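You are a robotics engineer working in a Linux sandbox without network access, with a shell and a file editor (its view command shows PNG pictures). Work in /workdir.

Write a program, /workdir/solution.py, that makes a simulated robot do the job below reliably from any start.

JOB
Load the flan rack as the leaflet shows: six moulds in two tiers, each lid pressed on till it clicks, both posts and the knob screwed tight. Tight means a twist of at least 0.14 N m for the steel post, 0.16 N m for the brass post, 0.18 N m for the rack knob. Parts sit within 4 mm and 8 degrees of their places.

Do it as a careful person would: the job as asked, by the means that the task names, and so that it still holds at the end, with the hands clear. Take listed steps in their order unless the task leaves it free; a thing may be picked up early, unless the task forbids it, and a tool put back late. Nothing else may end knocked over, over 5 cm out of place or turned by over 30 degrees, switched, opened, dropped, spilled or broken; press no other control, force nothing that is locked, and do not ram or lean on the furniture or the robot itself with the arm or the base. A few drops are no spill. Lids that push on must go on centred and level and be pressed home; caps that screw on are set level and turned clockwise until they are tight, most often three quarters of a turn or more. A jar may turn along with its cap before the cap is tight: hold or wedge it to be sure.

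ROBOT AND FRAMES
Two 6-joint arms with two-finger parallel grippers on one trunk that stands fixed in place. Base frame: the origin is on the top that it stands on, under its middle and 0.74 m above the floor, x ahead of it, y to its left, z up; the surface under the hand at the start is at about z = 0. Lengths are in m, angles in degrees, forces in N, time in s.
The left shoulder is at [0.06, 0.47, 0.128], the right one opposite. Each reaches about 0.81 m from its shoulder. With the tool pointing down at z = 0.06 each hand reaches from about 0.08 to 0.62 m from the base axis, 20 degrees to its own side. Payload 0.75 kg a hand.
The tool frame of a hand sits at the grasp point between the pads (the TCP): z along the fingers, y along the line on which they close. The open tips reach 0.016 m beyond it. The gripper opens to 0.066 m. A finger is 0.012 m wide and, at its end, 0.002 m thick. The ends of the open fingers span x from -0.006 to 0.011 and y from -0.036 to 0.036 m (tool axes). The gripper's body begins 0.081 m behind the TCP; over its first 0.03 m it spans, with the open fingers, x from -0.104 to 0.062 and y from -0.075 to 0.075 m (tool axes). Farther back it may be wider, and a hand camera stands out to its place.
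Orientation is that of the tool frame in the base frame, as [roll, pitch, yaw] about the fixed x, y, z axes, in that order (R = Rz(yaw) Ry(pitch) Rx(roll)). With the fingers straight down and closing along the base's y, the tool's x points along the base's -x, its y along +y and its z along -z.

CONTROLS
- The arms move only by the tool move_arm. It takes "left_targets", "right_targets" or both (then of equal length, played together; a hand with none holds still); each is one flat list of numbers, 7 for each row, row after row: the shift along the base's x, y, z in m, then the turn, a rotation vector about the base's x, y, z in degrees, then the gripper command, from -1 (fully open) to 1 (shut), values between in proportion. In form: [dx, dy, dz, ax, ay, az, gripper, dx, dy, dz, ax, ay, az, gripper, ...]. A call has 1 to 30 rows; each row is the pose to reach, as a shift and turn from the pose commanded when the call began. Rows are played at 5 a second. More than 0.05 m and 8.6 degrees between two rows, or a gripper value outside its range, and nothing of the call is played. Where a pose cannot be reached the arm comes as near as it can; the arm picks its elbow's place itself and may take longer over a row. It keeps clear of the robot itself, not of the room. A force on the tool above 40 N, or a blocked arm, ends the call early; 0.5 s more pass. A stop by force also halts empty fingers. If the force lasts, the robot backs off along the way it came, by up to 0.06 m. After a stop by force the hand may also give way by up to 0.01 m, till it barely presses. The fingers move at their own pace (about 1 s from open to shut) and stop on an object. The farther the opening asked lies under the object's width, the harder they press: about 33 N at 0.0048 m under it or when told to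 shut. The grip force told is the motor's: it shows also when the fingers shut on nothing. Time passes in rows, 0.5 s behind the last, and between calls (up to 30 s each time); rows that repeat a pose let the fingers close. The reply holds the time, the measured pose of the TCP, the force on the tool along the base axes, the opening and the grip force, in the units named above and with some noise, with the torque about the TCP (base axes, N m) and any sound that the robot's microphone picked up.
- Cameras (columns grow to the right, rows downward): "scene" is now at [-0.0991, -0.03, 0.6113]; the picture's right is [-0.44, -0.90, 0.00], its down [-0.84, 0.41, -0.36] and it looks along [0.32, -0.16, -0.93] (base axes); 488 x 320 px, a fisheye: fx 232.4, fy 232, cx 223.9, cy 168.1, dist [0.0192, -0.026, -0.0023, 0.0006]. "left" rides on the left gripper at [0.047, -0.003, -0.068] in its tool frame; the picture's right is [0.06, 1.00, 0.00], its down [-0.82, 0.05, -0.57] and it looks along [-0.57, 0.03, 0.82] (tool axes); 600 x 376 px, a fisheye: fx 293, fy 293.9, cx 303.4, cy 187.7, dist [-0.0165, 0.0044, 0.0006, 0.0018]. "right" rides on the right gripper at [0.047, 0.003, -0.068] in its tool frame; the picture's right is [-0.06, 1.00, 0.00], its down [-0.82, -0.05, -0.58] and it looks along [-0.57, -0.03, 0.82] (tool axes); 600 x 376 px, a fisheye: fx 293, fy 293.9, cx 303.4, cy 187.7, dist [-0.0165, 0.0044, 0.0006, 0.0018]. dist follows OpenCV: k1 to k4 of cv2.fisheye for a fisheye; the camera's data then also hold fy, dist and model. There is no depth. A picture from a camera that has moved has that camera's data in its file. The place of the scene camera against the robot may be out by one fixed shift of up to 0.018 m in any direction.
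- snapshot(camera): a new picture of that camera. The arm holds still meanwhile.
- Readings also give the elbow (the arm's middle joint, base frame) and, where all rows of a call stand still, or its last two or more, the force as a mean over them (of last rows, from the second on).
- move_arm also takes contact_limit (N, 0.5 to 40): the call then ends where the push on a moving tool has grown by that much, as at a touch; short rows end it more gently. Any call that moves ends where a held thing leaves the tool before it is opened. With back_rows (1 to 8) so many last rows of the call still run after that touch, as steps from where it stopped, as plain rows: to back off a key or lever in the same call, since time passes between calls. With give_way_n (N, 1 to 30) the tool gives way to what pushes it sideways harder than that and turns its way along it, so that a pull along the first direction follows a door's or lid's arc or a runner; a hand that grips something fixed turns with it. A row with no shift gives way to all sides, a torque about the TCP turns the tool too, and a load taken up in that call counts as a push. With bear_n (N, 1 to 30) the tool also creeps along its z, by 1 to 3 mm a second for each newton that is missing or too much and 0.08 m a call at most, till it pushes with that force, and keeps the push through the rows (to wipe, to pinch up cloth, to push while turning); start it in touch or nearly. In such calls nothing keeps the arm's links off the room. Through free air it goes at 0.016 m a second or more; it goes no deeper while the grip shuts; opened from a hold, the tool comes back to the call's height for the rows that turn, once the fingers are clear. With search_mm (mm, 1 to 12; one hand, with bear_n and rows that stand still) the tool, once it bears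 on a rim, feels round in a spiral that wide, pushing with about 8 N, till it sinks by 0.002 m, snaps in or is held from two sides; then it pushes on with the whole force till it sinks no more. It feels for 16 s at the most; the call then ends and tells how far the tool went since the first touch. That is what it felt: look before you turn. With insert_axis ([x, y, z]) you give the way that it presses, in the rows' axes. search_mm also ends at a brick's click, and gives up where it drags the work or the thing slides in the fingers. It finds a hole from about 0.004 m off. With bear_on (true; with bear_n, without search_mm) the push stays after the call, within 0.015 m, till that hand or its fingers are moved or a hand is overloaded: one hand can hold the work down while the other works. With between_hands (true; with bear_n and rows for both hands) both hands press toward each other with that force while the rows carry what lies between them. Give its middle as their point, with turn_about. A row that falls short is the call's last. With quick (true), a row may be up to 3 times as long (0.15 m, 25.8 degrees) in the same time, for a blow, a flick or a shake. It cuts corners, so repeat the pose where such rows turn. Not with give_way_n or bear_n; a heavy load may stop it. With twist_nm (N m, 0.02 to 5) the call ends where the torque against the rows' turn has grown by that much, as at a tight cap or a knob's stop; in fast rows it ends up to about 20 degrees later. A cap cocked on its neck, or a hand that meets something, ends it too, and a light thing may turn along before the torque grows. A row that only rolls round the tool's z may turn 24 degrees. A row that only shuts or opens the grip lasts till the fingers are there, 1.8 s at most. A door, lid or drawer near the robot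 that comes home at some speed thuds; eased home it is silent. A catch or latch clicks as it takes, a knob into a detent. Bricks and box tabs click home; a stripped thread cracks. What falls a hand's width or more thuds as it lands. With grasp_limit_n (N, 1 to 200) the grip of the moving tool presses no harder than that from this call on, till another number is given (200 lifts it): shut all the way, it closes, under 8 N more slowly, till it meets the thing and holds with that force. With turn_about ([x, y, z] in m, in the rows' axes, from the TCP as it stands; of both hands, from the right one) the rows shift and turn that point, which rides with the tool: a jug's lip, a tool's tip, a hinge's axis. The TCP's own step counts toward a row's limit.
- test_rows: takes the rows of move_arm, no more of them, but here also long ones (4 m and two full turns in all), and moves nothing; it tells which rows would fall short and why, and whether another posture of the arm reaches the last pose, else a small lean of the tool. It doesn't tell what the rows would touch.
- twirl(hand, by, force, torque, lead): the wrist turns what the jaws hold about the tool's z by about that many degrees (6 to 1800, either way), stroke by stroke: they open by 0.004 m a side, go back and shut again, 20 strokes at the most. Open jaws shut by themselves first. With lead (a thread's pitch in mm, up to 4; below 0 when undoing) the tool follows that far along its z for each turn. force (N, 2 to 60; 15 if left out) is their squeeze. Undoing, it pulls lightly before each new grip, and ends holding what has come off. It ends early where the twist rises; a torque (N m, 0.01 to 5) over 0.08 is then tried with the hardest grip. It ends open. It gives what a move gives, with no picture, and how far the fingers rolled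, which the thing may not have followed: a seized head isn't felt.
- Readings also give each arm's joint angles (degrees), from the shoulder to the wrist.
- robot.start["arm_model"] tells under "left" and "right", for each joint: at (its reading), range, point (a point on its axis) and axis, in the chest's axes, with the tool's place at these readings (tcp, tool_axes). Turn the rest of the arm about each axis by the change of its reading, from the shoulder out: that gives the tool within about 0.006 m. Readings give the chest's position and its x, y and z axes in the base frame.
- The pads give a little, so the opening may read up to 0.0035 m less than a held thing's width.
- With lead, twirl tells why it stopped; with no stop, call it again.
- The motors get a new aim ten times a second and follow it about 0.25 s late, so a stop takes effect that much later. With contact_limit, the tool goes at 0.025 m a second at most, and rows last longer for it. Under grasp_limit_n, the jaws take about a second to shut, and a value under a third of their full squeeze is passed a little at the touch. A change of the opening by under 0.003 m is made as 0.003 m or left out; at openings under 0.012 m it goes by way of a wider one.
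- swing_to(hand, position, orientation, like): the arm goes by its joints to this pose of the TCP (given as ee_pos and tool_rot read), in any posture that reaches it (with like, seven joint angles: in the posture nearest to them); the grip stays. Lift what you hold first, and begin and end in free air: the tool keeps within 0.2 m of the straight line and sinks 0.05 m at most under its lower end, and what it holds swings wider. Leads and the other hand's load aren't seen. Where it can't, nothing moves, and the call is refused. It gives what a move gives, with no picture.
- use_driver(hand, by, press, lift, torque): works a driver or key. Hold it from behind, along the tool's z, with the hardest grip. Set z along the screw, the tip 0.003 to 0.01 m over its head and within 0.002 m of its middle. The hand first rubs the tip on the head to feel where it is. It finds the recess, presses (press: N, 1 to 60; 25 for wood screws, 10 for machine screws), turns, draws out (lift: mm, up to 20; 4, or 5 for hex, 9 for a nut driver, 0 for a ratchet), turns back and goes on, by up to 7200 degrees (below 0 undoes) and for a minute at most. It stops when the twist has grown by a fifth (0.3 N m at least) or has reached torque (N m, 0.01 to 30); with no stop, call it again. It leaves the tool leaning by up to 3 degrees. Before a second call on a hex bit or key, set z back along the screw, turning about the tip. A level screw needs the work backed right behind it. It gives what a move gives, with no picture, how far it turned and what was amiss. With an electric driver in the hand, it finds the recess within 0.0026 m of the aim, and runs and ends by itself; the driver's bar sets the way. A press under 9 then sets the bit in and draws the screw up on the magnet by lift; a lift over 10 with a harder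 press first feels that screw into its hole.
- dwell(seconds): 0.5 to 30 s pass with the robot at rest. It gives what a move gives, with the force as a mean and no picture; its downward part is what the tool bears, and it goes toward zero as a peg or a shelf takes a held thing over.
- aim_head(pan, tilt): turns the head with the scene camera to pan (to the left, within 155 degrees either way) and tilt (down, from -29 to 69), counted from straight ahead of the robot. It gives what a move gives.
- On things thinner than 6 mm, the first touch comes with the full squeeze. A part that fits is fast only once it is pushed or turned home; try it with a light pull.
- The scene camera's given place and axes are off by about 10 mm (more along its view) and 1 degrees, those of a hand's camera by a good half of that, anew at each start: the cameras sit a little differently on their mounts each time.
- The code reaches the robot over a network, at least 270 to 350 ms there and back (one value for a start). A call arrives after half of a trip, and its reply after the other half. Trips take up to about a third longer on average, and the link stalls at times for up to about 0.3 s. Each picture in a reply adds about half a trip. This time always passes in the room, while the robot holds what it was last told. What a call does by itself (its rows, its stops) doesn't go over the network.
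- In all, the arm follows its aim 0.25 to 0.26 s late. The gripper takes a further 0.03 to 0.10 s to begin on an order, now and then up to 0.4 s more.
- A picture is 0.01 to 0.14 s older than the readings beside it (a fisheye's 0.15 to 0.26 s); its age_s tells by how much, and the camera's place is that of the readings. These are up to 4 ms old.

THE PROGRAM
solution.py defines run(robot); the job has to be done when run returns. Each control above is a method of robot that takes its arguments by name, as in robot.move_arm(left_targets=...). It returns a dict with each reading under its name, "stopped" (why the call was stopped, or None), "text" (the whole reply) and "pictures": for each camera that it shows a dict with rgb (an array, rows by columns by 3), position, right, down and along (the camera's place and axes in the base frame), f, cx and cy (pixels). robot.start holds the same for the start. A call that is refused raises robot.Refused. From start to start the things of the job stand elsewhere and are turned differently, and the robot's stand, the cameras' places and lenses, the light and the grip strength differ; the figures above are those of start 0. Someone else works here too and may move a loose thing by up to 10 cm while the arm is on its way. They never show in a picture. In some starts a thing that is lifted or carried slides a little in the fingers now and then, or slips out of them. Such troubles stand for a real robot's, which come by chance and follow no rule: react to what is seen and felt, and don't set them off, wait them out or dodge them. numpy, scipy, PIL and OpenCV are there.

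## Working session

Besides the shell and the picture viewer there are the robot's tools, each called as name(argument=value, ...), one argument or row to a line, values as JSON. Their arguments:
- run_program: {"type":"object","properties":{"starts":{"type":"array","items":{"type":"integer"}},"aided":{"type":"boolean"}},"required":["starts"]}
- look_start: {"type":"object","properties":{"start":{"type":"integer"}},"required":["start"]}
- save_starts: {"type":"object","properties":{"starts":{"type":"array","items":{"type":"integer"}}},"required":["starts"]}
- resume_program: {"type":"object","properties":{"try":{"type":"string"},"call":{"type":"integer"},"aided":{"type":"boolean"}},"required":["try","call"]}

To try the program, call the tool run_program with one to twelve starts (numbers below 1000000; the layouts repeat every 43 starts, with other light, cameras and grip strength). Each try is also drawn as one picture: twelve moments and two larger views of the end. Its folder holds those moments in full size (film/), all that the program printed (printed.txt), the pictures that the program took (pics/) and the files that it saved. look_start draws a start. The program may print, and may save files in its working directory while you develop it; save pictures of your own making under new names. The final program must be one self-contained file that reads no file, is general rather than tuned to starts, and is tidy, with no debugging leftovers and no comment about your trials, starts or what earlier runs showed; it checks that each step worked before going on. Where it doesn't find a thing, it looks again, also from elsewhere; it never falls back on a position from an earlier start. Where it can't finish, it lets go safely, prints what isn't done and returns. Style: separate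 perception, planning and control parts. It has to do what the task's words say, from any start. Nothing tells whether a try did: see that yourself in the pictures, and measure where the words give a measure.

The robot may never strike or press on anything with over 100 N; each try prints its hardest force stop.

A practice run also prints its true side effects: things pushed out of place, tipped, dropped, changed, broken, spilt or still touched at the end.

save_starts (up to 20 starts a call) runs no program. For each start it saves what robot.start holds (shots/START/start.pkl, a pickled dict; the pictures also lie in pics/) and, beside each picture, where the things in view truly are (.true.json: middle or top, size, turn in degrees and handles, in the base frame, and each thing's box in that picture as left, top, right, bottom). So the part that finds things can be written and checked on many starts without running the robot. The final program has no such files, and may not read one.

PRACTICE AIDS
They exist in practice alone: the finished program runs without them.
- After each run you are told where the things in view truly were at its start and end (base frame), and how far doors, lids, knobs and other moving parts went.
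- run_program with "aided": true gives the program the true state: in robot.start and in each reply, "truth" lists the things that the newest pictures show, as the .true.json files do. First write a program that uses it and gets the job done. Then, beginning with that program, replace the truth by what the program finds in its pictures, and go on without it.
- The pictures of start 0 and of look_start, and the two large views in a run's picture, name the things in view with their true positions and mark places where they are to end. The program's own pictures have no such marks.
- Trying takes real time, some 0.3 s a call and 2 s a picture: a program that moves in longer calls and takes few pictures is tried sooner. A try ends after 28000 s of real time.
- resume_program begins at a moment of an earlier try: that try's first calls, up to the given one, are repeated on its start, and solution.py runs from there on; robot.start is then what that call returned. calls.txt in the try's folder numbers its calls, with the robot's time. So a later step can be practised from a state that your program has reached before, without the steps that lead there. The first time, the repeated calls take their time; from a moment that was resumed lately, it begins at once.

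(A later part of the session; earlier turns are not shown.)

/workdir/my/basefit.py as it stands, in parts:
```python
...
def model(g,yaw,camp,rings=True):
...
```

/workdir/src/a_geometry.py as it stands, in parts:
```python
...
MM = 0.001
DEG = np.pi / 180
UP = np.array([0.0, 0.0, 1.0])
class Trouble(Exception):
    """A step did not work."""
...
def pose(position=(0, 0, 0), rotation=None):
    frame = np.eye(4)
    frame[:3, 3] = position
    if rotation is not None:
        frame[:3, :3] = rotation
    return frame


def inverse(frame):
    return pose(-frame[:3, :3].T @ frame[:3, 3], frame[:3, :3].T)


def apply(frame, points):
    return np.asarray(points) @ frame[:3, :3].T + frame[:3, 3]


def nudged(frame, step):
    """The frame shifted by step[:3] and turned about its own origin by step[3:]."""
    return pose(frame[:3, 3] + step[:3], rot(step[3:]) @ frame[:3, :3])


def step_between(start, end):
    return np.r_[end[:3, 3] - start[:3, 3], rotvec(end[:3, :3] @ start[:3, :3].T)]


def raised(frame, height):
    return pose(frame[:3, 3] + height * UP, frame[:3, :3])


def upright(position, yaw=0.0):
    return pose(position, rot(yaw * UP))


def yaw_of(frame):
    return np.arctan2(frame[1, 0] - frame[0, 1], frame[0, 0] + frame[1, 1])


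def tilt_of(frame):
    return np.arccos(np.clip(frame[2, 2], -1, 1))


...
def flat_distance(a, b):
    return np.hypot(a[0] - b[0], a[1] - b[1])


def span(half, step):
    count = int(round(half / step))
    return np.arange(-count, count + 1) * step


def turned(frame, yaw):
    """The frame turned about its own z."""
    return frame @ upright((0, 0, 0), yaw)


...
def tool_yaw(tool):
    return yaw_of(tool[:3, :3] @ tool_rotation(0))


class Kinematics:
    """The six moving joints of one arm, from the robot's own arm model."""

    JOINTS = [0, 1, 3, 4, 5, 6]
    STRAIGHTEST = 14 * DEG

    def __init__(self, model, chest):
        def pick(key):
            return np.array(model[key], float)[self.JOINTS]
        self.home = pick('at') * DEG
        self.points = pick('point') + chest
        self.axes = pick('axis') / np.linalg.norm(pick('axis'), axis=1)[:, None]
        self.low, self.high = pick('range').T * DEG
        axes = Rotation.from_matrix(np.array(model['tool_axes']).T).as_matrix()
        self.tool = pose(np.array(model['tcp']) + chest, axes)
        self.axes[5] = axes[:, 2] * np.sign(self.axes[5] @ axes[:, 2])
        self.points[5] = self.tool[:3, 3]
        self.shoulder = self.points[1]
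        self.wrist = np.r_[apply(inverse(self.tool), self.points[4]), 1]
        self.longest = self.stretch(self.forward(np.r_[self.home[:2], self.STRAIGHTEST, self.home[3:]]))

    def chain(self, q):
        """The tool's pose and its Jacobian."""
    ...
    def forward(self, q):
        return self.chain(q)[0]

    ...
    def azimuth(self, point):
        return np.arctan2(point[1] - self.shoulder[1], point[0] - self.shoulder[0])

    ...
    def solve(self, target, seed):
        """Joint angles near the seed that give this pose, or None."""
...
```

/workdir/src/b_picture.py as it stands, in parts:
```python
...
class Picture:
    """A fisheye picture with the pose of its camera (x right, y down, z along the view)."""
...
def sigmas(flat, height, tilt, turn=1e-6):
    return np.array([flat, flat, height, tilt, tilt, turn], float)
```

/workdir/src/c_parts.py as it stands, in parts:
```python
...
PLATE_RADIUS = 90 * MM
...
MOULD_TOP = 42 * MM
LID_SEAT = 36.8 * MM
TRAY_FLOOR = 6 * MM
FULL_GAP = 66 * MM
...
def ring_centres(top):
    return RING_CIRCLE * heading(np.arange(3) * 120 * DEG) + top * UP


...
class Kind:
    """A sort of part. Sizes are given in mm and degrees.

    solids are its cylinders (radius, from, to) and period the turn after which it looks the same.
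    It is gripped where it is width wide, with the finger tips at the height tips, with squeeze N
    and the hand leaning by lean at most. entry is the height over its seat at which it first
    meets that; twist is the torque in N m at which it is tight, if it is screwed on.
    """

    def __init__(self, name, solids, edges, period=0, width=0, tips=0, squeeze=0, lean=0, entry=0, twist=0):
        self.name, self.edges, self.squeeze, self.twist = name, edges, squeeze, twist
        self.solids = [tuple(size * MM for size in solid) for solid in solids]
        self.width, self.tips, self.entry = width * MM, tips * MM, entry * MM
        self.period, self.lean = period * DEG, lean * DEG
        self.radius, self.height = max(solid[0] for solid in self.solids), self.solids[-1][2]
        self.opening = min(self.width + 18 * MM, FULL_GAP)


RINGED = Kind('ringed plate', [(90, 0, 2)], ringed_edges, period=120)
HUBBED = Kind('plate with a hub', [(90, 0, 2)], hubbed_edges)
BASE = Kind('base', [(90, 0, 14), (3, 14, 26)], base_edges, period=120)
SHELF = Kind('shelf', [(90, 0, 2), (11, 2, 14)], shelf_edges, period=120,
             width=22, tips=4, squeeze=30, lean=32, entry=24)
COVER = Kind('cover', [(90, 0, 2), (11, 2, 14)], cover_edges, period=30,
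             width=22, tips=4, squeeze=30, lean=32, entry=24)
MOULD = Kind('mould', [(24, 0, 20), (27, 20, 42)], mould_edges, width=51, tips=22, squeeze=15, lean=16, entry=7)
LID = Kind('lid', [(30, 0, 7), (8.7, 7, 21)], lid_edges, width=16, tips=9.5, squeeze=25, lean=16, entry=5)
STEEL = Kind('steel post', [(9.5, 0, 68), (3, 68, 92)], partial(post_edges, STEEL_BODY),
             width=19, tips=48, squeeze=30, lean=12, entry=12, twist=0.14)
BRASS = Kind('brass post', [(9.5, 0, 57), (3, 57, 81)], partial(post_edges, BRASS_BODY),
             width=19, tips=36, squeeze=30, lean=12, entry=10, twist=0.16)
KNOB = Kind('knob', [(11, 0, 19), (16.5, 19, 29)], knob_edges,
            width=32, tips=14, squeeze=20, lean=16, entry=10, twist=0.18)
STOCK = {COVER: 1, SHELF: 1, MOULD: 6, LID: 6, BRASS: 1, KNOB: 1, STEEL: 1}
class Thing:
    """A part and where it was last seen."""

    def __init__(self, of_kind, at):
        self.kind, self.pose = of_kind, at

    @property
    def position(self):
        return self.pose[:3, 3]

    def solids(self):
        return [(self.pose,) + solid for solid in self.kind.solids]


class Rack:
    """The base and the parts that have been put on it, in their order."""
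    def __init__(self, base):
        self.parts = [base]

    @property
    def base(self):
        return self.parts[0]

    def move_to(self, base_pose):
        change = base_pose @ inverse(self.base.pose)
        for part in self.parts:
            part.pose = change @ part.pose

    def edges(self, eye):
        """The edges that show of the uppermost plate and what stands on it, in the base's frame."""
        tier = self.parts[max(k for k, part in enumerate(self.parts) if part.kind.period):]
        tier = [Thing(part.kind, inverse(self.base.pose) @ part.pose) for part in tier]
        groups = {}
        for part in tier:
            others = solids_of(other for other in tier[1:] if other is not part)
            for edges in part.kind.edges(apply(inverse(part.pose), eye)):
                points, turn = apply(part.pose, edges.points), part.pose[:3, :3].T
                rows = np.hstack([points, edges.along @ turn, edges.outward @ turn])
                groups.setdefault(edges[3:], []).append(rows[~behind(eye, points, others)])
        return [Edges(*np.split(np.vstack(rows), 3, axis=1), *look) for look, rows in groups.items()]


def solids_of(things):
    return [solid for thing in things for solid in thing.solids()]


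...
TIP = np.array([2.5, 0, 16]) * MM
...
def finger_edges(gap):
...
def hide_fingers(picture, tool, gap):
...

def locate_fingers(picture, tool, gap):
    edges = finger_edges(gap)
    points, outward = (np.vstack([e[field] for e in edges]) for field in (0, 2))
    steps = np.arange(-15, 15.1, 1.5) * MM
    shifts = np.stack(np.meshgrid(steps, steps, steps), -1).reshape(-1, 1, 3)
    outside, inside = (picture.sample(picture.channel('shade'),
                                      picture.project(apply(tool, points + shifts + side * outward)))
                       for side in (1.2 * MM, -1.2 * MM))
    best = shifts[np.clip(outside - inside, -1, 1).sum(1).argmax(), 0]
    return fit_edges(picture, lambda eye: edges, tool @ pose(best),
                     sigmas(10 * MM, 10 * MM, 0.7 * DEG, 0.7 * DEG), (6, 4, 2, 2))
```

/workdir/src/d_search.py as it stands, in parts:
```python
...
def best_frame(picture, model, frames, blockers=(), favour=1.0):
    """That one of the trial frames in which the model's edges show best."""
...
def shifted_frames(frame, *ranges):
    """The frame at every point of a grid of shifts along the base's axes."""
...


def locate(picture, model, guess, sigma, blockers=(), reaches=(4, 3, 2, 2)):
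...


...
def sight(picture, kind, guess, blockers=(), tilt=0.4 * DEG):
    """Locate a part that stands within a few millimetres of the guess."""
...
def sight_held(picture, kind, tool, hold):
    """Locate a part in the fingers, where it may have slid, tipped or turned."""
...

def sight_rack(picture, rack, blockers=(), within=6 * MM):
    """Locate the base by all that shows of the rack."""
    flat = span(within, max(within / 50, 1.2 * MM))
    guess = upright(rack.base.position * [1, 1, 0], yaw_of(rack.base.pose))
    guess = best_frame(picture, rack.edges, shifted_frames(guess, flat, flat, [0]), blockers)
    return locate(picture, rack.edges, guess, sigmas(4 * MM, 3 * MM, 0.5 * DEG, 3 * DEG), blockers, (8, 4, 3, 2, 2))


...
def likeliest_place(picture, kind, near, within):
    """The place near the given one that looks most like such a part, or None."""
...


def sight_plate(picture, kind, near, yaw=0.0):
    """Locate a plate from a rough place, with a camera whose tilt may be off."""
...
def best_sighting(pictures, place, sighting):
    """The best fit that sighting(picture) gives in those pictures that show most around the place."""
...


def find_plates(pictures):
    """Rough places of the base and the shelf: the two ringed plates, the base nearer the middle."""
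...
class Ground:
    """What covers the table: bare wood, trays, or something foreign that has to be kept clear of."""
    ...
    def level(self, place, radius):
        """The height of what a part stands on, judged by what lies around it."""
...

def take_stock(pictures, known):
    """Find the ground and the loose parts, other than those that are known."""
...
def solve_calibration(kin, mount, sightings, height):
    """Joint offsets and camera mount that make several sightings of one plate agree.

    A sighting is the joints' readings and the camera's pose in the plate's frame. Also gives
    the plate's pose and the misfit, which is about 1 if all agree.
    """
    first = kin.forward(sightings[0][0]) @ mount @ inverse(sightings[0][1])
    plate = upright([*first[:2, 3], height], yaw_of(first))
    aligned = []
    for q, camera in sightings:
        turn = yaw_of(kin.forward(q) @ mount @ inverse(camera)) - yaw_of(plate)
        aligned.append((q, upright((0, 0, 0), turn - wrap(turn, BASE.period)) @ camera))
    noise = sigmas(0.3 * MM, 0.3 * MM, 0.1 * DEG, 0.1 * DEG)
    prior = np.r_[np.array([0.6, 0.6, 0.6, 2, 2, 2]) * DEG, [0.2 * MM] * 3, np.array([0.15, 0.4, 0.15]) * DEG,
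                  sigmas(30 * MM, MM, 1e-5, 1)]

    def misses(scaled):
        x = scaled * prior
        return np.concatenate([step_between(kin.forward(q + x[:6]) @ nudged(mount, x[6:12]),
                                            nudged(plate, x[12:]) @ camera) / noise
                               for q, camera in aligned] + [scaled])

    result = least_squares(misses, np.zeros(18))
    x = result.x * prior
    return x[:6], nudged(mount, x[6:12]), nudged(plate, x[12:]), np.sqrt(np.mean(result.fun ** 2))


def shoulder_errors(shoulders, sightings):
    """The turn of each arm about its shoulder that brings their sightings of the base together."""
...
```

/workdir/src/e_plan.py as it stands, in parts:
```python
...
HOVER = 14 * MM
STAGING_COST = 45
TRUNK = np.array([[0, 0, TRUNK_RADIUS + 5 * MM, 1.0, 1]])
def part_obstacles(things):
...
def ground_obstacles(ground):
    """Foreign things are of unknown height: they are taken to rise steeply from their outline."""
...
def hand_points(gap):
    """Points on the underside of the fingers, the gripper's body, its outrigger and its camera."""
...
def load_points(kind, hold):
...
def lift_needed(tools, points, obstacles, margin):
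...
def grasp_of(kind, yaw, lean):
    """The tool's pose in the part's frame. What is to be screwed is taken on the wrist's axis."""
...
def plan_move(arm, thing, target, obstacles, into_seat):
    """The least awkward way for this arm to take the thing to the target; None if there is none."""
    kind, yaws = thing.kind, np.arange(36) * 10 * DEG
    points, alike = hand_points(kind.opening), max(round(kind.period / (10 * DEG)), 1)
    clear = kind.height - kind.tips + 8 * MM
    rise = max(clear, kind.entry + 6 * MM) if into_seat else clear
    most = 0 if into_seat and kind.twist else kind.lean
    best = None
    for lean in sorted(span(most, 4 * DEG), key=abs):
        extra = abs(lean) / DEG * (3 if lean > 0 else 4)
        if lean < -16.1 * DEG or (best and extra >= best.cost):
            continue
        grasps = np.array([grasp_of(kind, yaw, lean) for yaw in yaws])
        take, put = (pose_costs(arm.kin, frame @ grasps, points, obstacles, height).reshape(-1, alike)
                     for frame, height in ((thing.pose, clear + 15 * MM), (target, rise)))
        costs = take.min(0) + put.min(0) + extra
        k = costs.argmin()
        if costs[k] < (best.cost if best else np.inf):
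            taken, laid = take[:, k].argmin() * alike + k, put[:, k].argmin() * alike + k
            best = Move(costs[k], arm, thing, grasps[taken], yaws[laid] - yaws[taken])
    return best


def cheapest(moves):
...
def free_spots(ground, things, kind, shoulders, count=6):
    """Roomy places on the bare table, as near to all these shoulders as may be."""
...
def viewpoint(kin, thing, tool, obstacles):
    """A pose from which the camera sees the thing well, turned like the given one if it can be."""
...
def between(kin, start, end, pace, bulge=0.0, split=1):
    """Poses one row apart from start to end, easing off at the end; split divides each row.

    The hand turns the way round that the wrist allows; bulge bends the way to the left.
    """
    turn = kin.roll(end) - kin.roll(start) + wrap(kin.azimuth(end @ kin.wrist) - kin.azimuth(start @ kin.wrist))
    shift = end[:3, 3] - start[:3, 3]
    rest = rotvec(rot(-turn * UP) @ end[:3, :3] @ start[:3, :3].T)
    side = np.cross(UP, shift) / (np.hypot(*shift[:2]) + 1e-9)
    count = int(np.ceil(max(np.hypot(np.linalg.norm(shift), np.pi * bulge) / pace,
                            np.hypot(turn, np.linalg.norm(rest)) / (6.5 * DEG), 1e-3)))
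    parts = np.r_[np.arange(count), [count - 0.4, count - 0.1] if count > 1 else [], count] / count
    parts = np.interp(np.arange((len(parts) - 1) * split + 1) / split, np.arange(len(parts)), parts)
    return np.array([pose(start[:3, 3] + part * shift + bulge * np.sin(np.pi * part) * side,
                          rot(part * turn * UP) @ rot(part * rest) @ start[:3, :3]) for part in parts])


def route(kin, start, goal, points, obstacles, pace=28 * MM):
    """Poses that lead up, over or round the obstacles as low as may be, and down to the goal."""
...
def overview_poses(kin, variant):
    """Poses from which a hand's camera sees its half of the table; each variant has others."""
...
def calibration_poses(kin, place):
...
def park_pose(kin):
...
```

```bash
cd /workdir && cat > src/f_arm.py <<'E'


# ======================================================================================
# Control: one arm
# ======================================================================================
class Arm:
    """Moves one arm, allowing for its joints' friction and sag and for errors in its readings.

    q is what the joints read and aim what their motors were told. A joint comes to rest short
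    of its aim by its friction, its sag and a remainder, the bias, which is learnt on the way.
    """

    FRICTION = np.array([0.25, 0.64, 0.5, 0.08, 0.15, 0.4]) * DEG
    SAG = np.array([0, 2.3, 2.1, 0, 0, 0]) * DEG
    ROLL_RANGE = 162 * DEG

    def __init__(self, robot, side):
        self.robot, self.side = robot, side
        self.kin = Kinematics(robot.start['arm_model'][side], np.array(robot.start['chest position']))
        self.offsets, self.grip = np.zeros(6), -1.0
        self.held = self.hold = None
        self.sounds = []
        self.read(robot.start)
        self.mount = inverse(self.tool) @ Picture(robot.start['pictures'][side]).pose
        self.guess_aim()

    def read(self, reply):
        def value(name):
            return np.array(reply[self.side + '_' + name], float)
        seed = value('joint angles')[Kinematics.JOINTS] * DEG
        turn = Rotation.from_euler('xyz', value('tool_rot'), degrees=True).as_matrix()
        exact = self.kin.solve(pose(value('ee_pos'), turn), seed)
        self.q = seed if exact is None or np.abs(exact - seed).max() > 0.3 * DEG else exact
        self.gap, self.squeeze = float(value('finger_gap')), float(value('grip_force'))
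        self.twist = -value('wrist_torque') @ turn[:, 2]
        if reply.get('heard'):
            self.sounds.append(str(reply['heard']))

    @property
    def tool(self):
        return self.kin.forward(self.q + self.offsets)

    def points(self):
        """Points on the hand and on what it holds, in the tool's frame."""
        hand = hand_points(max(self.gap, FULL_GAP * (1 - self.grip) / 2))
        return np.vstack([hand, load_points(self.held.kind, self.hold)]) if self.held else hand

    def pin(self, picture):
        """Give one of this arm's pictures its camera's pose by the present calibration."""
        tool = self.kin.forward(picture.joints + self.offsets)
        picture.pose = tool @ self.mount
        hide_fingers(picture, tool, picture.gap)
        return picture

    def look(self):
        data = self.robot.snapshot(camera=self.side)['pictures'][self.side]
        return self.pin(Picture(data, self.side, self.q, self.gap))

    def sag(self, q):
        return -self.kin.chain(q)[1][2] * self.SAG

    def lag(self):
        return self.aim + self.sag(self.q) - self.q

    def guess_aim(self):
        """After a call that moved the motors' aim by itself, take it to lie where the arm rests."""
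        self.aim, self.bias, self.aim_known = self.q - self.sag(self.q), np.zeros(6), False

    def relax(self):
        """Aim the motors at where the arm is, so that it presses on nothing."""
        aim = self.q - self.sag(self.q)
        if self.aim_known:
            self.play([aim])
        else:
            target = self.kin.forward(aim)
            angles = Rotation.from_matrix(target[:3, :3]).as_euler('xyz', degrees=True)
            try:
                self.read(self.robot.swing_to(hand=self.side, position=target[:3, 3].tolist(),
                                              orientation=angles.tolist(), like=np.insert(aim / DEG, 2, 0).tolist()))
            except self.robot.Refused:
                return
            self.aim, self.aim_known = aim, True
        self.bias = np.zeros(6)

    def send(self, steps, aim, **options):
        """Play rows of shifts and turns that end at this aim."""
        rows = np.array([[*step[:3], *step[3:] / DEG, self.grip] for step in steps])
        try:
            reply = self.robot.move_arm(**{self.side + '_targets': rows.ravel().tolist()}, **options)
        except self.robot.Refused as refusal:
            raise Trouble('a move of the %s arm was refused: %s' % (self.side, refusal))
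        self.read(reply)
        self.aim = aim
        if reply['stopped'] or 'bear_n' in options or 'out of reach' in reply['text']:
            self.guess_aim()
        if reply['stopped'] and 'bear_n' not in options:
            raise Trouble('the %s arm was stopped: %s' % (self.side, reply['stopped']))

    def play(self, aims, **options):
        start = self.kin.forward(self.aim)
        self.send([step_between(start, self.kin.forward(aim)) for aim in aims], aims[-1], **options)

    def posture(self, tool, seed):
        """The joint readings, near the seed, that give this pose."""
        q = self.kin.solve(tool, seed + self.offsets)
        if q is None or q[2] < 0.6 * self.kin.STRAIGHTEST or np.any(
                (q - self.offsets < self.kin.low + 5 * DEG) | (q - self.offsets > self.kin.high - 5 * DEG)):
            raise Trouble('the %s arm cannot reach there' % self.side)
        return q - self.offsets

    def track(self, postures, share=1.0, slack=0.02 * DEG):
        """Lead each joint through the postures, its aim running ahead by what friction takes."""
        lead, last, aims = self.lag() - self.bias, self.q, []
        for q in postures:
            moves = np.abs(q - last) > slack
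            lead = np.where(moves, lead + share * (np.sign(q - last) * self.FRICTION - lead), lead)
            last = np.where(moves, q, last)
            aims.append(last - self.sag(last) + self.bias + lead)
        self.play(aims)

    def follow(self, tools, touching=False):
        """Go through poses that are one row apart. Only a way through free air tells the bias."""
        postures = [self.q]
        for tool in tools:
            postures.append(self.posture(tool, postures[-1]))
        for first in range(1, len(postures), 29):
            start, stretch = self.q, postures[first:first + 29]
            self.track(stretch + stretch[-1:])
            if not touching:
                last_step = stretch[-1] - ([start] * 4 + stretch)[-4]
                sure = (np.abs(last_step) > 0.25 * DEG) & (np.abs(self.q - start) > 0.15 * DEG)
                self.bias = np.where(sure, self.lag() - np.sign(last_step) * self.FRICTION,
                                     np.clip(self.bias, self.lag() - self.FRICTION, self.lag() + self.FRICTION))

    def move(self, target, pace=30 * MM, touching=False):
        self.follow(between(self.kin, self.tool, target, pace)[1:], touching)

    def settle(self, target, tolerance=0.8 * MM, tries=4):
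        """Nudge the joints till the tool is over the target."""
        for _ in range(tries):
            miss = step_between(self.tool, target)
            if np.hypot(*miss[:2]) < tolerance and abs(miss[2]) < 2 * tolerance:
                break
            self.track([self.posture(target, self.q)] * 2, share=0.7, slack=0.05 * DEG)
            self.bias = np.clip(self.bias, self.lag() - self.FRICTION, self.lag() + self.FRICTION)

    def press(self, force, rows, **options):
        """Bear straight down for so many rows."""
        self.play([self.aim] * rows, bear_n=force, insert_axis=[0, 0, -1], **options)

    def roll_left(self, way):
        """How far the wrist can still roll clockwise (way 1) or back (way -1), seen from above."""
        return self.ROLL_RANGE - way * self.kin.spin * self.aim[5]

    def roll(self, angle):
        count = max(int(np.ceil(abs(angle) / (20 * DEG))), 1)
        axis = self.kin.forward(self.aim)[:3, 2]
        self.send([np.r_[0, 0, 0, axis * angle * k / count] for k in range(1, count + 1)],
                  self.aim + np.eye(6)[5] * self.kin.spin * angle)

    def aim_fingers(self, gap):
        """The fingers go to this gap in the course of the next move."""
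        self.grip = 1 - 2 * gap / FULL_GAP

    def open(self, gap):
        self.relax()
        self.aim_fingers(gap)
        self.held = None
        for _ in range(3):
            self.play([self.aim] * 2)
            if self.gap > gap - 4 * MM:
                return
        raise Trouble('the %s hand does not open' % self.side)

    def shut(self, squeeze):
        self.relax()
        self.aim_fingers(0)
        for _ in range(3):
            self.play([self.aim] * 3, grasp_limit_n=squeeze)
            if self.squeeze > 0.6 * min(squeeze, 30):
                return

    def grips(self, kind):
        return self.grip > 0.99 and kind.width - 5 * MM < self.gap < kind.width + 4 * MM
E
cat > src/g_job.py <<'E'


# ======================================================================================
# The job
# ======================================================================================
TIER = [MOULD] * 3 + [LID] * 3
LEAFLET = TIER + [STEEL, SHELF, BRASS] + TIER + [COVER, KNOB]
ATTEMPTS = 6
SURE = 0.35


class Job:
    """Knows where the rack and the loose parts are, and works through the leaflet."""

    def __init__(self, robot):
        self.arms = [Arm(robot, 'left'), Arm(robot, 'right')]
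        self.rack = self.ground = self.slack = None
        self.loose, self.fixed, self.surveys = [], TRUNK, 0

    # ---------------------------------------------------------------- getting about
    def obstacles(self, without=None):
        things = self.loose + (self.rack.parts if self.rack else [])
        held = [arm.held for arm in self.arms]
        return np.vstack([self.fixed, part_obstacles(t for t in things if t is not without and t not in held)])

    def park(self, arm):
        goal = park_pose(arm.kin)
        if np.linalg.norm(step_between(arm.tool, goal)[:3]) > 30 * MM:
            arm.follow(route(arm.kin, arm.tool, goal, arm.points(), self.obstacles()))

    def travel(self, arm, goal, avoiding=()):
        for other in self.arms:
            if other is not arm:
                self.park(other)
        arm.follow(route(arm.kin, arm.tool, goal, arm.points(), np.vstack([self.obstacles(), *avoiding])))

    # ---------------------------------------------------------------- finding things
    def overview(self):
        pictures = []
        for arm in self.arms:
            arm.aim_fingers(FULL_GAP)
            for tool in overview_poses(arm.kin, self.surveys):
                self.travel(arm, tool)
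                pictures.append(arm.look())
        self.surveys += 1
        return pictures

    def pinned(self, pictures):
        return [arm.pin(picture) for arm in self.arms for picture in pictures if picture.camera == arm.side]

    def circle_plate(self, arm, kind, place):
        """Sightings of a plate from several sides."""
        sightings = []
        for tool in calibration_poses(arm.kin, place):
            if arm.kin.stretch(tool) < arm.kin.longest:
                self.travel(arm, tool)
                picture = arm.look()
                fit = sight_plate(picture, kind, place)
                if fit.support > 0.5:
                    sightings.append((picture.joints, inverse(fit.pose) @ picture.pose))
        if len(sightings) < 4:
            raise Trouble('the %s does not show well enough' % kind.name)
        return sightings

    def prepare(self):
        """Calibrate the arms, one on the base and one on the shelf, and take stock of the table."""
        pictures = self.overview()
        for arm in self.arms:
            own = [picture for picture in pictures if picture.camera == arm.side]
            arm.mount = finger_mount(own, arm.kin, arm.offsets)
        places = find_plates(self.pinned(pictures))
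        arms = sorted(self.arms, key=lambda arm: flat_distance(arm.kin.shoulder, places[0])
                      - flat_distance(arm.kin.shoulder, places[1]))
        plates = [Thing(kind, upright(place)) for kind, place in zip((BASE, SHELF), places)]
        sightings = [self.circle_plate(arm, plate.kind, plate.position) for arm, plate in zip(arms, plates)]
        mounts = [arm.mount for arm in arms]
        for _ in range(2):
            ground = Ground(self.pinned(pictures), plates)
            for arm, plate, seen, mount in zip(arms, plates, sightings, mounts):
                arm.offsets, arm.mount, plate.pose = solve_calibration(
                    arm.kin, mount, seen, ground.level(plate.position, PLATE_RADIUS))
        base = plates[0]
        second = best_sighting([picture for picture in self.pinned(pictures) if picture.camera == arms[1].side],
                               base.position, partial(sight_plate, kind=BASE, near=base.position))
        if second.support < 0.5:
            raise Trouble('the %s hand does not see the base' % arms[1].side)
        turns = shoulder_errors([arm.kin.shoulder for arm in arms], [base.pose, second.pose])
        for arm, turn in zip(arms, turns):
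            arm.offsets[0] += turn * arm.kin.swing
        base.pose = upright(arms[0].kin.shoulder, turns[0]) @ pose(-arms[0].kin.shoulder) @ base.pose
        self.rack = Rack(base)
        self.note_stock(self.pinned(pictures))

    def note_stock(self, pictures):
        astray = [thing for thing in self.loose if self.rack.bears(thing)]
        self.ground, found = take_stock(pictures, self.rack.parts + astray)
        self.loose, self.fixed = astray + found, ground_obstacles(self.ground)

    def survey(self):
        """Look over the whole table again."""
        pictures = self.overview()
        fit = best_sighting(pictures, self.rack.base.position, partial(search_rack, rack=self.rack))
        if fit.support < SURE:
            raise Trouble('the rack is not in view')
        self.rack.move_to(fit.pose)
        self.note_stock(pictures)

    def others(self, thing):
        return solids_of(other for other in self.loose + self.rack.parts if other is not thing)

    def refind(self, arm, thing, within):
        """Update the place of a loose thing from a new picture."""
        picture, guess = arm.look(), thing.pose
        place = likeliest_place(picture, thing.kind, thing.position, within) if within else None
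        if place is not None:
            guess = upright(place, yaw_of(guess))
        fit = sight(picture, thing.kind, guess, self.others(thing), (8 if self.rack.bears(thing) else 0.4) * DEG)
        if fit.support < SURE:
            self.loose.remove(thing)
            raise Trouble('the %s is not where it was seen' % thing.kind.name)
        thing.pose = upright(fit.pose[:3, 3], yaw_of(fit.pose))

    def refind_rack(self, picture, blockers=()):
        fit = sight_rack(picture, self.rack, [*blockers, *solids_of(
            thing for thing in self.loose if all(thing is not arm.held for arm in self.arms))])
        if fit.support < SURE:
            raise Trouble('the rack is not where it was seen')
        self.rack.move_to(fit.pose)

    def check_hold(self, arm):
        """See how the held thing sits in the fingers now; gives the picture."""
        picture = arm.look()
        fit = sight_held(picture, arm.held.kind, arm.tool, arm.hold)
        if fit.support < SURE or not arm.grips(arm.held.kind):
            raise Trouble('the %s does not sit right in the hand' % arm.held.kind.name)
        arm.hold = inverse(arm.tool) @ fit.pose
        return picture

    # ---------------------------------------------------------------- choosing
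    def best_move(self, things, target, into_seat):
        return cheapest(plan_move(arm, thing, target, self.obstacles(thing), into_seat)
                        for thing in things for arm in self.arms)

    def choose(self, kind, target):
        """The next move for a part of this kind: to its seat, or to a spot for the other hand."""
        things = [thing for thing in self.loose if thing.kind is kind]
        things = [thing for thing in things if self.rack.bears(thing) or thing.staged] or things
        if not things:
            raise Trouble('no %s is in view' % kind.name)
        direct = self.best_move(things, target, True)
        if direct and (things[0].staged or tilt_of(-direct.grasp) < 9 * DEG):
            return direct, None
        spots = free_spots(self.ground, self.loose + self.rack.parts, kind, [arm.kin.shoulder for arm in self.arms])
        second = self.best_move([Thing(kind, upright(spot)) for spot in spots], target, True)
        first = second and self.best_move(things, second.thing.pose, False)
        if first and (not direct or first.cost + second.cost + STAGING_COST < direct.cost):
            return first, second.thing.pose
        if not direct:
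            raise Trouble('neither hand can bring the %s to its place' % kind.name)
        return direct, None

    # ---------------------------------------------------------------- taking and putting
    def take(self, move, target, into_seat):
        """Look at the thing from near by and pick it up; gives the move as it then stands."""
        arm, thing, kind = move.arm, move.thing, move.thing.kind
        arm.aim_fingers(FULL_GAP)
        anywhere_near = part_obstacles([thing]) + [0, 0, 0.1, 0, 0]
        self.travel(arm, viewpoint(arm.kin, thing, thing.pose @ move.grasp, self.obstacles()), [anywhere_near])
        self.refind(arm, thing, 30 * MM)
        move = plan_move(arm, thing, target, self.obstacles(thing), into_seat)
        if move is None:
            raise Trouble('the %s is out of reach' % kind.name)
        arm.aim_fingers(kind.opening)
        self.travel(arm, raised(thing.pose @ move.grasp, kind.clear))
        self.refind(arm, thing, 0)
        grasp = thing.pose @ move.grasp
        arm.move(raised(grasp, kind.clear - 5 * MM), 10 * MM)
        arm.settle(raised(grasp, kind.clear - 5 * MM))
        arm.move(grasp, 10 * MM)
        arm.settle(grasp, 1.2 * MM, 2)
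        if np.linalg.norm(step_between(arm.tool, grasp)[:3]) > 5 * MM:
            raise Trouble('the fingers do not get round the %s' % kind.name)
        arm.hold = inverse(arm.tool) @ thing.pose
        arm.hold[1, 3] -= apply(arm.hold, kind.tips * UP)[1]
        arm.shut(kind.squeeze)
        if not arm.grips(kind):
            raise Trouble('the fingers have not got the %s' % kind.name)
        arm.held = thing
        arm.move(raised(arm.tool, 22 * MM), 10 * MM)
        return move

    def hover(self, arm, tool, height):
        """Go over a pose of the tool, by some way more than the height if the arm reaches there."""
        poses = [raised(tool, height + extra) for extra in (HOVER, 10 * MM, 6 * MM)]
        self.travel(arm, next((p for p in poses if arm.kin.stretch(p) < arm.kin.longest - MM), poses[-1]))

    def release(self, arm, at):
        thing = arm.held
        thing.pose = at
        arm.open(thing.kind.opening)
        self.withdraw(arm, thing)

    def withdraw(self, arm, thing):
        """Raise the open fingers straight up till they are clear of the thing."""
        rise = thing.position[2] + thing.kind.height + 8 * MM - apply(arm.tool, TIP)[2]
        if rise > 0:
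            arm.move(raised(arm.tool, rise), 10 * MM)

    def lay_down(self, arm, spot):
        """Put the held thing on the table."""
        self.hover(arm, spot @ inverse(arm.hold), 8 * MM)
        self.check_hold(arm)
        tool = spot @ inverse(arm.hold)
        arm.move(raised(tool, 5 * MM), 6 * MM)
        arm.move(raised(tool, -3 * MM), 2 * MM, touching=True)
        self.release(arm, spot)

    def insert(self, arm, seat):
        """Lower the held thing into its seat, feeling for the way in if it catches."""
        kind = arm.held.kind
        self.hover(arm, self.rack.base.pose @ seat @ inverse(arm.hold), kind.entry)
        picture = self.check_hold(arm)
        if not kind.period:
            self.refind_rack(picture, Thing(kind, arm.tool @ arm.hold).solids())
        tool = self.rack.base.pose @ seat @ inverse(arm.hold)
        arm.move(raised(tool, kind.entry + 4 * MM), 6 * MM)
        arm.settle(raised(tool, kind.entry + 4 * MM))
        arm.sounds.clear()
        arm.move(raised(tool, kind.rest - 2 * MM), 2.5 * MM, touching=True)
        if kind is LID:
            return self.press_home(arm)
        caught = min(kind.rest + 5 * MM, (kind.rest + kind.entry) / 2)
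        if step_between(tool, arm.tool)[2] > caught:
            arm.press(8, 3, search_mm=4)
            if step_between(tool, arm.tool)[2] > caught + MM:
                raise Trouble('the %s does not go into its seat' % kind.name)

    def press_home(self, arm):
        for force in (0, 14, 22, 30):
            if force:
                arm.press(force, 8)
            if any('snap' in sound or 'click' in sound for sound in arm.sounds):
                return
        raise Trouble('the lid does not click')

    def inspect(self, arm, thing, seat):
        """See whether the thing sits in its seat, and note how."""
        kind = thing.kind
        arm.aim_fingers(FULL_GAP)
        self.travel(arm, viewpoint(arm.kin, thing, arm.tool, self.obstacles()))
        picture = arm.look()
        if not kind.period:
            self.refind_rack(picture)
        place = self.rack.base.pose @ seat
        fit = sight(picture, kind, place, self.others(thing), 3 * DEG)
        off = inverse(place) @ fit.pose
        thing.pose = upright(fit.pose[:3, 3], yaw_of(fit.pose))
        if fit.support < SURE or np.hypot(*off[:2, 3]) > (6 if kind.period else 3) * MM or abs(off[2, 3]) > 4 * MM \
                or tilt_of(off) > 5 * DEG or abs(yaw_of(off)) > 5 * DEG:
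            raise Trouble('the %s does not sit in its place' % kind.name)
        thing.pose = turned(place, yaw_of(off)) if kind.period else place @ pose(off[:3, 3] * [1, 1, 0])

    def add(self, kind):
        """Put the next part on the rack."""
        seat = self.rack.seat(kind)
        move, spot = self.choose(kind, self.rack.base.pose @ seat)
        if spot is not None:
            move = self.take(move, spot, False)
            self.lay_down(move.arm, turned(spot, move.turn))
            move.thing.staged = True
            move, spot = self.choose(kind, self.rack.base.pose @ seat)
            if spot is not None:
                raise Trouble('the %s cannot be brought on from where it was put' % kind.name)
        arm, thing = move.arm, move.thing
        if kind.period:
            arm.aim_fingers(FULL_GAP)
            self.hover(arm, turned(self.rack.base.pose @ seat, move.turn) @ move.grasp, kind.entry)
            self.refind_rack(arm.look())
        seat = turned(seat, self.take(move, self.rack.base.pose @ seat, True).turn)
        self.insert(arm, seat)
        if kind.twist:
            self.slack, arm.held, thing.pose = arm, None, self.rack.base.pose @ seat
        else:
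            self.release(arm, self.rack.base.pose @ seat)
            self.inspect(arm, thing, seat)
        self.loose.remove(thing)
        self.rack.parts.append(thing)
        if kind.twist:
            angle = min(arm.roll_left(1), 150 * DEG)
            start = inverse(thing.pose) @ arm.tool
            arm.follow([turned(thing.pose, -turn) @ start for turn in np.arange(6 * DEG, angle, 6 * DEG)], touching=True)

    # ---------------------------------------------------------------- screwing
    def regrip(self, arm, thing, height, squeeze):
        """Let go, roll back and take the thing again on the wrist's axis; gives its height over its seat."""
        kind = thing.kind
        arm.open(kind.width + 10 * MM)
        arm.move(raised(thing.pose, height) @ grasp_of(kind, tool_yaw(arm.tool) - yaw_of(thing.pose), 0), 5 * MM)
        arm.roll(-arm.roll_left(-1))
        fit = sight(arm.look(), kind, raised(thing.pose, height), tilt=1.5 * DEG)
        if fit.support < SURE:
            raise Trouble('the %s is not on its stud' % kind.name)
        middle = apply(fit.pose, kind.tips * UP)
        grasp = upright(middle - kind.tips * UP) @ grasp_of(kind, tool_yaw(arm.tool), 0)
        arm.settle(grasp, 0.6 * MM)
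        arm.shut(squeeze)
        if not arm.grips(kind):
            raise Trouble('the fingers have not got the %s' % kind.name)
        return fit.pose[2, 3] - thing.position[2]

    def tighten(self):
        """Screw the last part down till the wrist bears its twist over and above its own friction."""
        arm, thing = self.slack, self.rack.parts[-1]
        kind, height, squeeze, free = thing.kind, thing.kind.rest, thing.kind.squeeze, []
        if not arm.grips(kind):
            arm.aim_fingers(kind.opening)
            grasp = upright(thing.position) @ grasp_of(kind, arm.kin.azimuth(thing.position), 0)
            self.travel(arm, raised(grasp, kind.clear + height))
        for stroke in range(12):
            height = self.regrip(arm, thing, height, squeeze)
            twists = []
            for _ in range(6):
                arm.roll(min(54 * DEG, arm.roll_left(1)))
                twists.append(arm.twist)
                if free and len(twists) > 3 and np.mean(twists[-4:]) > np.median(free) + kind.twist + 0.04:
                    arm.open(kind.opening)
                    self.withdraw(arm, thing)
                    self.slack = None
                    return
            if stroke < 2:
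                free += twists
            elif np.median(twists) > np.median(free) + kind.twist / 2:
                squeeze *= 1.25
        raise Trouble('the %s does not come tight' % kind.name)

    # ---------------------------------------------------------------- the whole
    def clear_hands(self):
        """Put down what is held and bring the hands up."""
        for arm in self.arms:
            if arm.held and arm.grips(arm.held.kind):
                self.rise(arm)
                self.lay_down(arm, arm.held.pose)
            if arm.grip > 0.99:
                arm.open(min(arm.gap + 14 * MM, FULL_GAP))
            self.rise(arm)

    def rise(self, arm):
        if not arm.aim_known:
            arm.relax()
        lift = lift_needed(arm.tool[None], arm.points(), self.obstacles(), 15 * MM)[0]
        if lift > 0:
            arm.move(raised(arm.tool, lift), 10 * MM)

    def undone(self):
        placed = len(self.rack.parts) - 1 if self.rack else 0
        tighten = ['tighten the ' + self.rack.parts[-1].kind.name] if self.slack else []
        return tighten + ['put on a ' + kind.name for kind in LEAFLET[placed:]]

    def step(self):
        if self.rack is None:
            self.prepare()
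        elif self.slack:
            self.tighten()
        else:
            self.add(LEAFLET[len(self.rack.parts) - 1])

    def work(self):
        failures = 0
        for arm in self.arms:
            arm.relax()
        while self.undone() and failures < ATTEMPTS:
            try:
                if failures:
                    self.clear_hands()
                    if self.rack:
                        self.survey()
                self.step()
                failures = 0
            except Trouble as trouble:
                print('Trouble: %s.' % trouble)
                failures += 1
        try:
            self.clear_hands()
            for arm in self.arms:
                self.park(arm)
        except Trouble as trouble:
            print('Trouble: %s.' % trouble)


def run(robot):
    job = Job(robot)
    job.work()
    print('Not done: %s.' % ', '.join(job.undone()) if job.undone() else 'The rack is loaded.')
E
python - <<'E'
import re
def sub(path, a, b, n=1):
    s=open(path).read(); assert s.count(a)>=1, (path,a); open(path,'w').write(s.replace(a,b) if n==0 else s.replace(a,b,n))
sub('src/a_geometry.py', "        self.shoulder = self.points[1]\n", "        self.shoulder = self.points[1]\n        self.swing, self.spin = np.sign(self.axes[0, 2]), np.sign(self.axes[5] @ axes[:, 2])\n")
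sub('src/a_geometry.py', '"""The six moving joints of one arm, from the robot\'s own arm model."""', '"""The six moving joints of one arm, from the robot\'s own arm model.\n\n    swing and spin tell which way the first joint turns about the vertical, and the last about the tool\'s z.\n    """')
sub('src/c_parts.py', '''    and the hand leaning by lean at most. entry is the height over its seat at which it first
    meets that; twist is the torque in N m at which it is tight, if it is screwed on.
    """

    def __init__(self, name, solids, edges, period=0, width=0, tips=0, squeeze=0, lean=0, entry=0, twist=0):''',
'''    and the hand leaning by lean at most. It first meets its seat at the height entry over it, and
    sinks to the height rest; the next part sits on it at the height bears. twist is the torque
    in N m at which it is tight, if it is screwed on.
    """

    def __init__(self, name, solids, edges, period=0, width=0, tips=0, squeeze=0, lean=0, entry=0, rest=0,
                 bears=0, twist=0):''')
sub('src/c_parts.py', "        self.width, self.tips, self.entry = width * MM, tips * MM, entry * MM\n", "        self.width, self.tips, self.entry, self.rest, self.bears = np.array([width, tips, entry, rest, bears]) * MM\n")
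sub('src/c_parts.py', "        self.opening = min(self.width + 18 * MM, FULL_GAP)\n", "        self.opening = min(self.width + 18 * MM, FULL_GAP)\n        self.clear = self.height - self.tips + 8 * MM\n")
sub('src/c_parts.py', "base_edges, period=120)", "base_edges, period=120, bears=14)")
sub('src/c_parts.py', "shelf_edges, period=120,\n             width=22, tips=4, squeeze=30, lean=32, entry=24)", "shelf_edges, period=120,\n             width=22, tips=4, squeeze=30, lean=32, entry=24, bears=14)")
sub('src/c_parts.py', "cover_edges, period=30,\n             width=22, tips=4, squeeze=30, lean=32, entry=24)", "cover_edges, period=30,\n             width=22, tips=4, squeeze=30, lean=32, entry=24, bears=14)")
sub('src/c_parts.py', "mould_edges, width=51, tips=22, squeeze=15, lean=16, entry=7)", "mould_edges,\n             width=51, tips=22, squeeze=15, lean=16, entry=7, bears=36.8)")
sub('src/c_parts.py', "lid_edges, width=16, tips=9.5, squeeze=25, lean=16, entry=5)", "lid_edges,\n           width=16, tips=9.5, squeeze=25, lean=16, entry=5, rest=2)")
sub('src/c_parts.py', "entry=12, twist=0.14", "entry=12, rest=5.5, bears=68, twist=0.14")
sub('src/c_parts.py', "entry=10, twist=0.16", "entry=10, rest=5, bears=57, twist=0.16")
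sub('src/c_parts.py', "entry=10, twist=0.18", "entry=10, rest=5, twist=0.18")
sub('src/c_parts.py', "LID_SEAT = 36.8 * MM\n", "")
sub('src/c_parts.py', '''    """A part and where it was last seen."""

    def __init__(self, of_kind, at):
        self.kind, self.pose = of_kind, at
''', '''    """A part and where it was last seen; it is staged once one hand has put it ready for the other."""

    def __init__(self, of_kind, at):
        self.kind, self.pose, self.staged = of_kind, at, False
''')
sub('src/c_parts.py', '''    def edges(self, eye):
        """The edges that show of the uppermost plate and what stands on it, in the base's frame."""
        tier = self.parts[max(k for k, part in enumerate(self.parts) if part.kind.period):]
        tier = [Thing(part.kind, inverse(self.base.pose) @ part.pose) for part in tier]
        groups = {}
''', '''    def bears(self, thing):
        return flat_distance(thing.position, self.base.position) < PLATE_RADIUS

    def tier(self):
        """The uppermost plate and what stands on it, in the base's frame."""
        tier = self.parts[max(k for k, part in enumerate(self.parts) if part.kind.period):]
        return [Thing(part.kind, inverse(self.base.pose) @ part.pose) for part in tier]

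    def seat(self, kind):
        """Where the next part belongs, in the base's frame. Of the free rings the farthest comes first."""
        tier = self.tier()
        if kind is MOULD:
            rings = [tier[0].pose @ pose(centre) for centre in ring_centres(tier[0].kind.solids[0][2])]
            free = [ring for ring in rings if all(flat_distance(ring[:3, 3], part.position) > 20 * MM for part in tier)]
            return max(free, key=lambda ring: (self.base.pose @ ring)[0, 3])
        under = tier[-3] if kind is LID else tier[0] if kind.twist else tier[-1]
        return pose(under.position + under.kind.bears * UP)

    def edges(self, eye):
        """The edges that show of the uppermost tier, in the base's frame."""
        tier, groups = self.tier(), {}
''')
sub('src/c_parts.py', '''def locate_fingers(picture, tool, gap):
    edges = finger_edges(gap)
''', '''def locate_fingers(picture, tool):
    picture.hidden[:] = 0
    edges = finger_edges(picture.gap)
''')
open('src/c_parts.py','a').write('''

def finger_mount(pictures, kin, offsets):
    """The camera's pose in the frame of the fingers, from a picture that shows them well."""
    best, mount = 0.5, None
    for picture in pictures:
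        fit = locate_fingers(picture, kin.forward(picture.joints + offsets))
        if fit.support > best:
            best, mount = fit.support, inverse(fit.pose) @ picture.pose
        if best > 0.93:
            break
    if mount is None:
        raise Trouble('the fingers do not show')
    return mount
''')
sub('src/d_search.py', '''def sight_rack(picture, rack, blockers=(), within=6 * MM):
    """Locate the base by all that shows of the rack."""
    flat = span(within, max(within / 50, 1.2 * MM))
    guess = upright(rack.base.position * [1, 1, 0], yaw_of(rack.base.pose))
    guess = best_frame(picture, rack.edges, shifted_frames(guess, flat, flat, [0]), blockers)
    return locate(picture, rack.edges, guess, sigmas(4 * MM, 3 * MM, 0.5 * DEG, 3 * DEG), blockers, (8, 4, 3, 2, 2))
''', '''def sight_rack(picture, rack, blockers=(), guess=None):
    """Locate the base by all that shows of the rack."""
    guess, flat = rack.level_pose() if guess is None else guess, span(7 * MM, 1.2 * MM)
    guess = best_frame(picture, rack.edges, shifted_frames(guess, flat, flat, [0]), blockers)
    return locate(picture, rack.edges, guess, sigmas(4 * MM, 3 * MM, 0.5 * DEG, 3 * DEG), blockers, (8, 4, 3, 2, 2))


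def search_rack(picture, rack):
    """Locate the base of a rack that may have been pushed aside and turned."""
    fit = sight_rack(picture, rack)
    if fit.support > 0.6:
        return fit
    flat = span(0.11, 3 * MM)
    guess = best_frame(picture, rack.edges, shifted_frames(rack.level_pose(), flat, flat, [0]))
    guess = best_frame(picture, rack.edges, np.array([turned(guess, yaw) for yaw in span(58 * DEG, 2 * DEG)]))
    return max(fit, sight_rack(picture, rack, guess=guess), key=lambda fit: fit.support)
''')
sub('src/c_parts.py', '''        self.parts = [base]

    @property
    def base(self):
        return self.parts[0]
''', '''        self.base, self.parts, self.level = base, [base], base.position[2]

    def level_pose(self):
        return upright([*self.base.position[:2], self.level], yaw_of(self.base.pose))
''')
sub('src/d_search.py', '''    A sighting is the joints' readings and the camera's pose in the plate's frame. Also gives
    the plate's pose and the misfit, which is about 1 if all agree.
''', '''    A sighting is the joints' readings and the camera's pose in the plate's frame. Also gives
    the plate's pose.
''')
sub('src/d_search.py', '''    x = result.x * prior
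    return x[:6], nudged(mount, x[6:12]), nudged(plate, x[12:]), np.sqrt(np.mean(result.fun ** 2))
''', '''    if np.sqrt(np.mean(result.fun ** 2)) > 2.5:
        raise Trouble('the views of a plate do not agree')
    x = result.x * prior
    return x[:6], nudged(mount, x[6:12]), nudged(plate, x[12:])
''')
sub('src/e_plan.py', '''    clear = kind.height - kind.tips + 8 * MM
    rise = max(clear, kind.entry + 6 * MM) if into_seat else clear
''', '''    rise = max(kind.clear, kind.entry + 6 * MM if into_seat else 0)
''')
sub('src/e_plan.py', "((thing.pose, clear + 15 * MM), (target, rise))", "((thing.pose, kind.clear + 15 * MM), (target, rise))")
sub('src/e_plan.py', '''np.hypot(turn, np.linalg.norm(rest)) / (6.5 * DEG), 1e-3)''', '''np.hypot(turn / 6.5, np.linalg.norm(rest) / 5) / DEG, 1e-3)''')
E
grep -n "LID_SEAT" src/*
```

```text
(no output)
```

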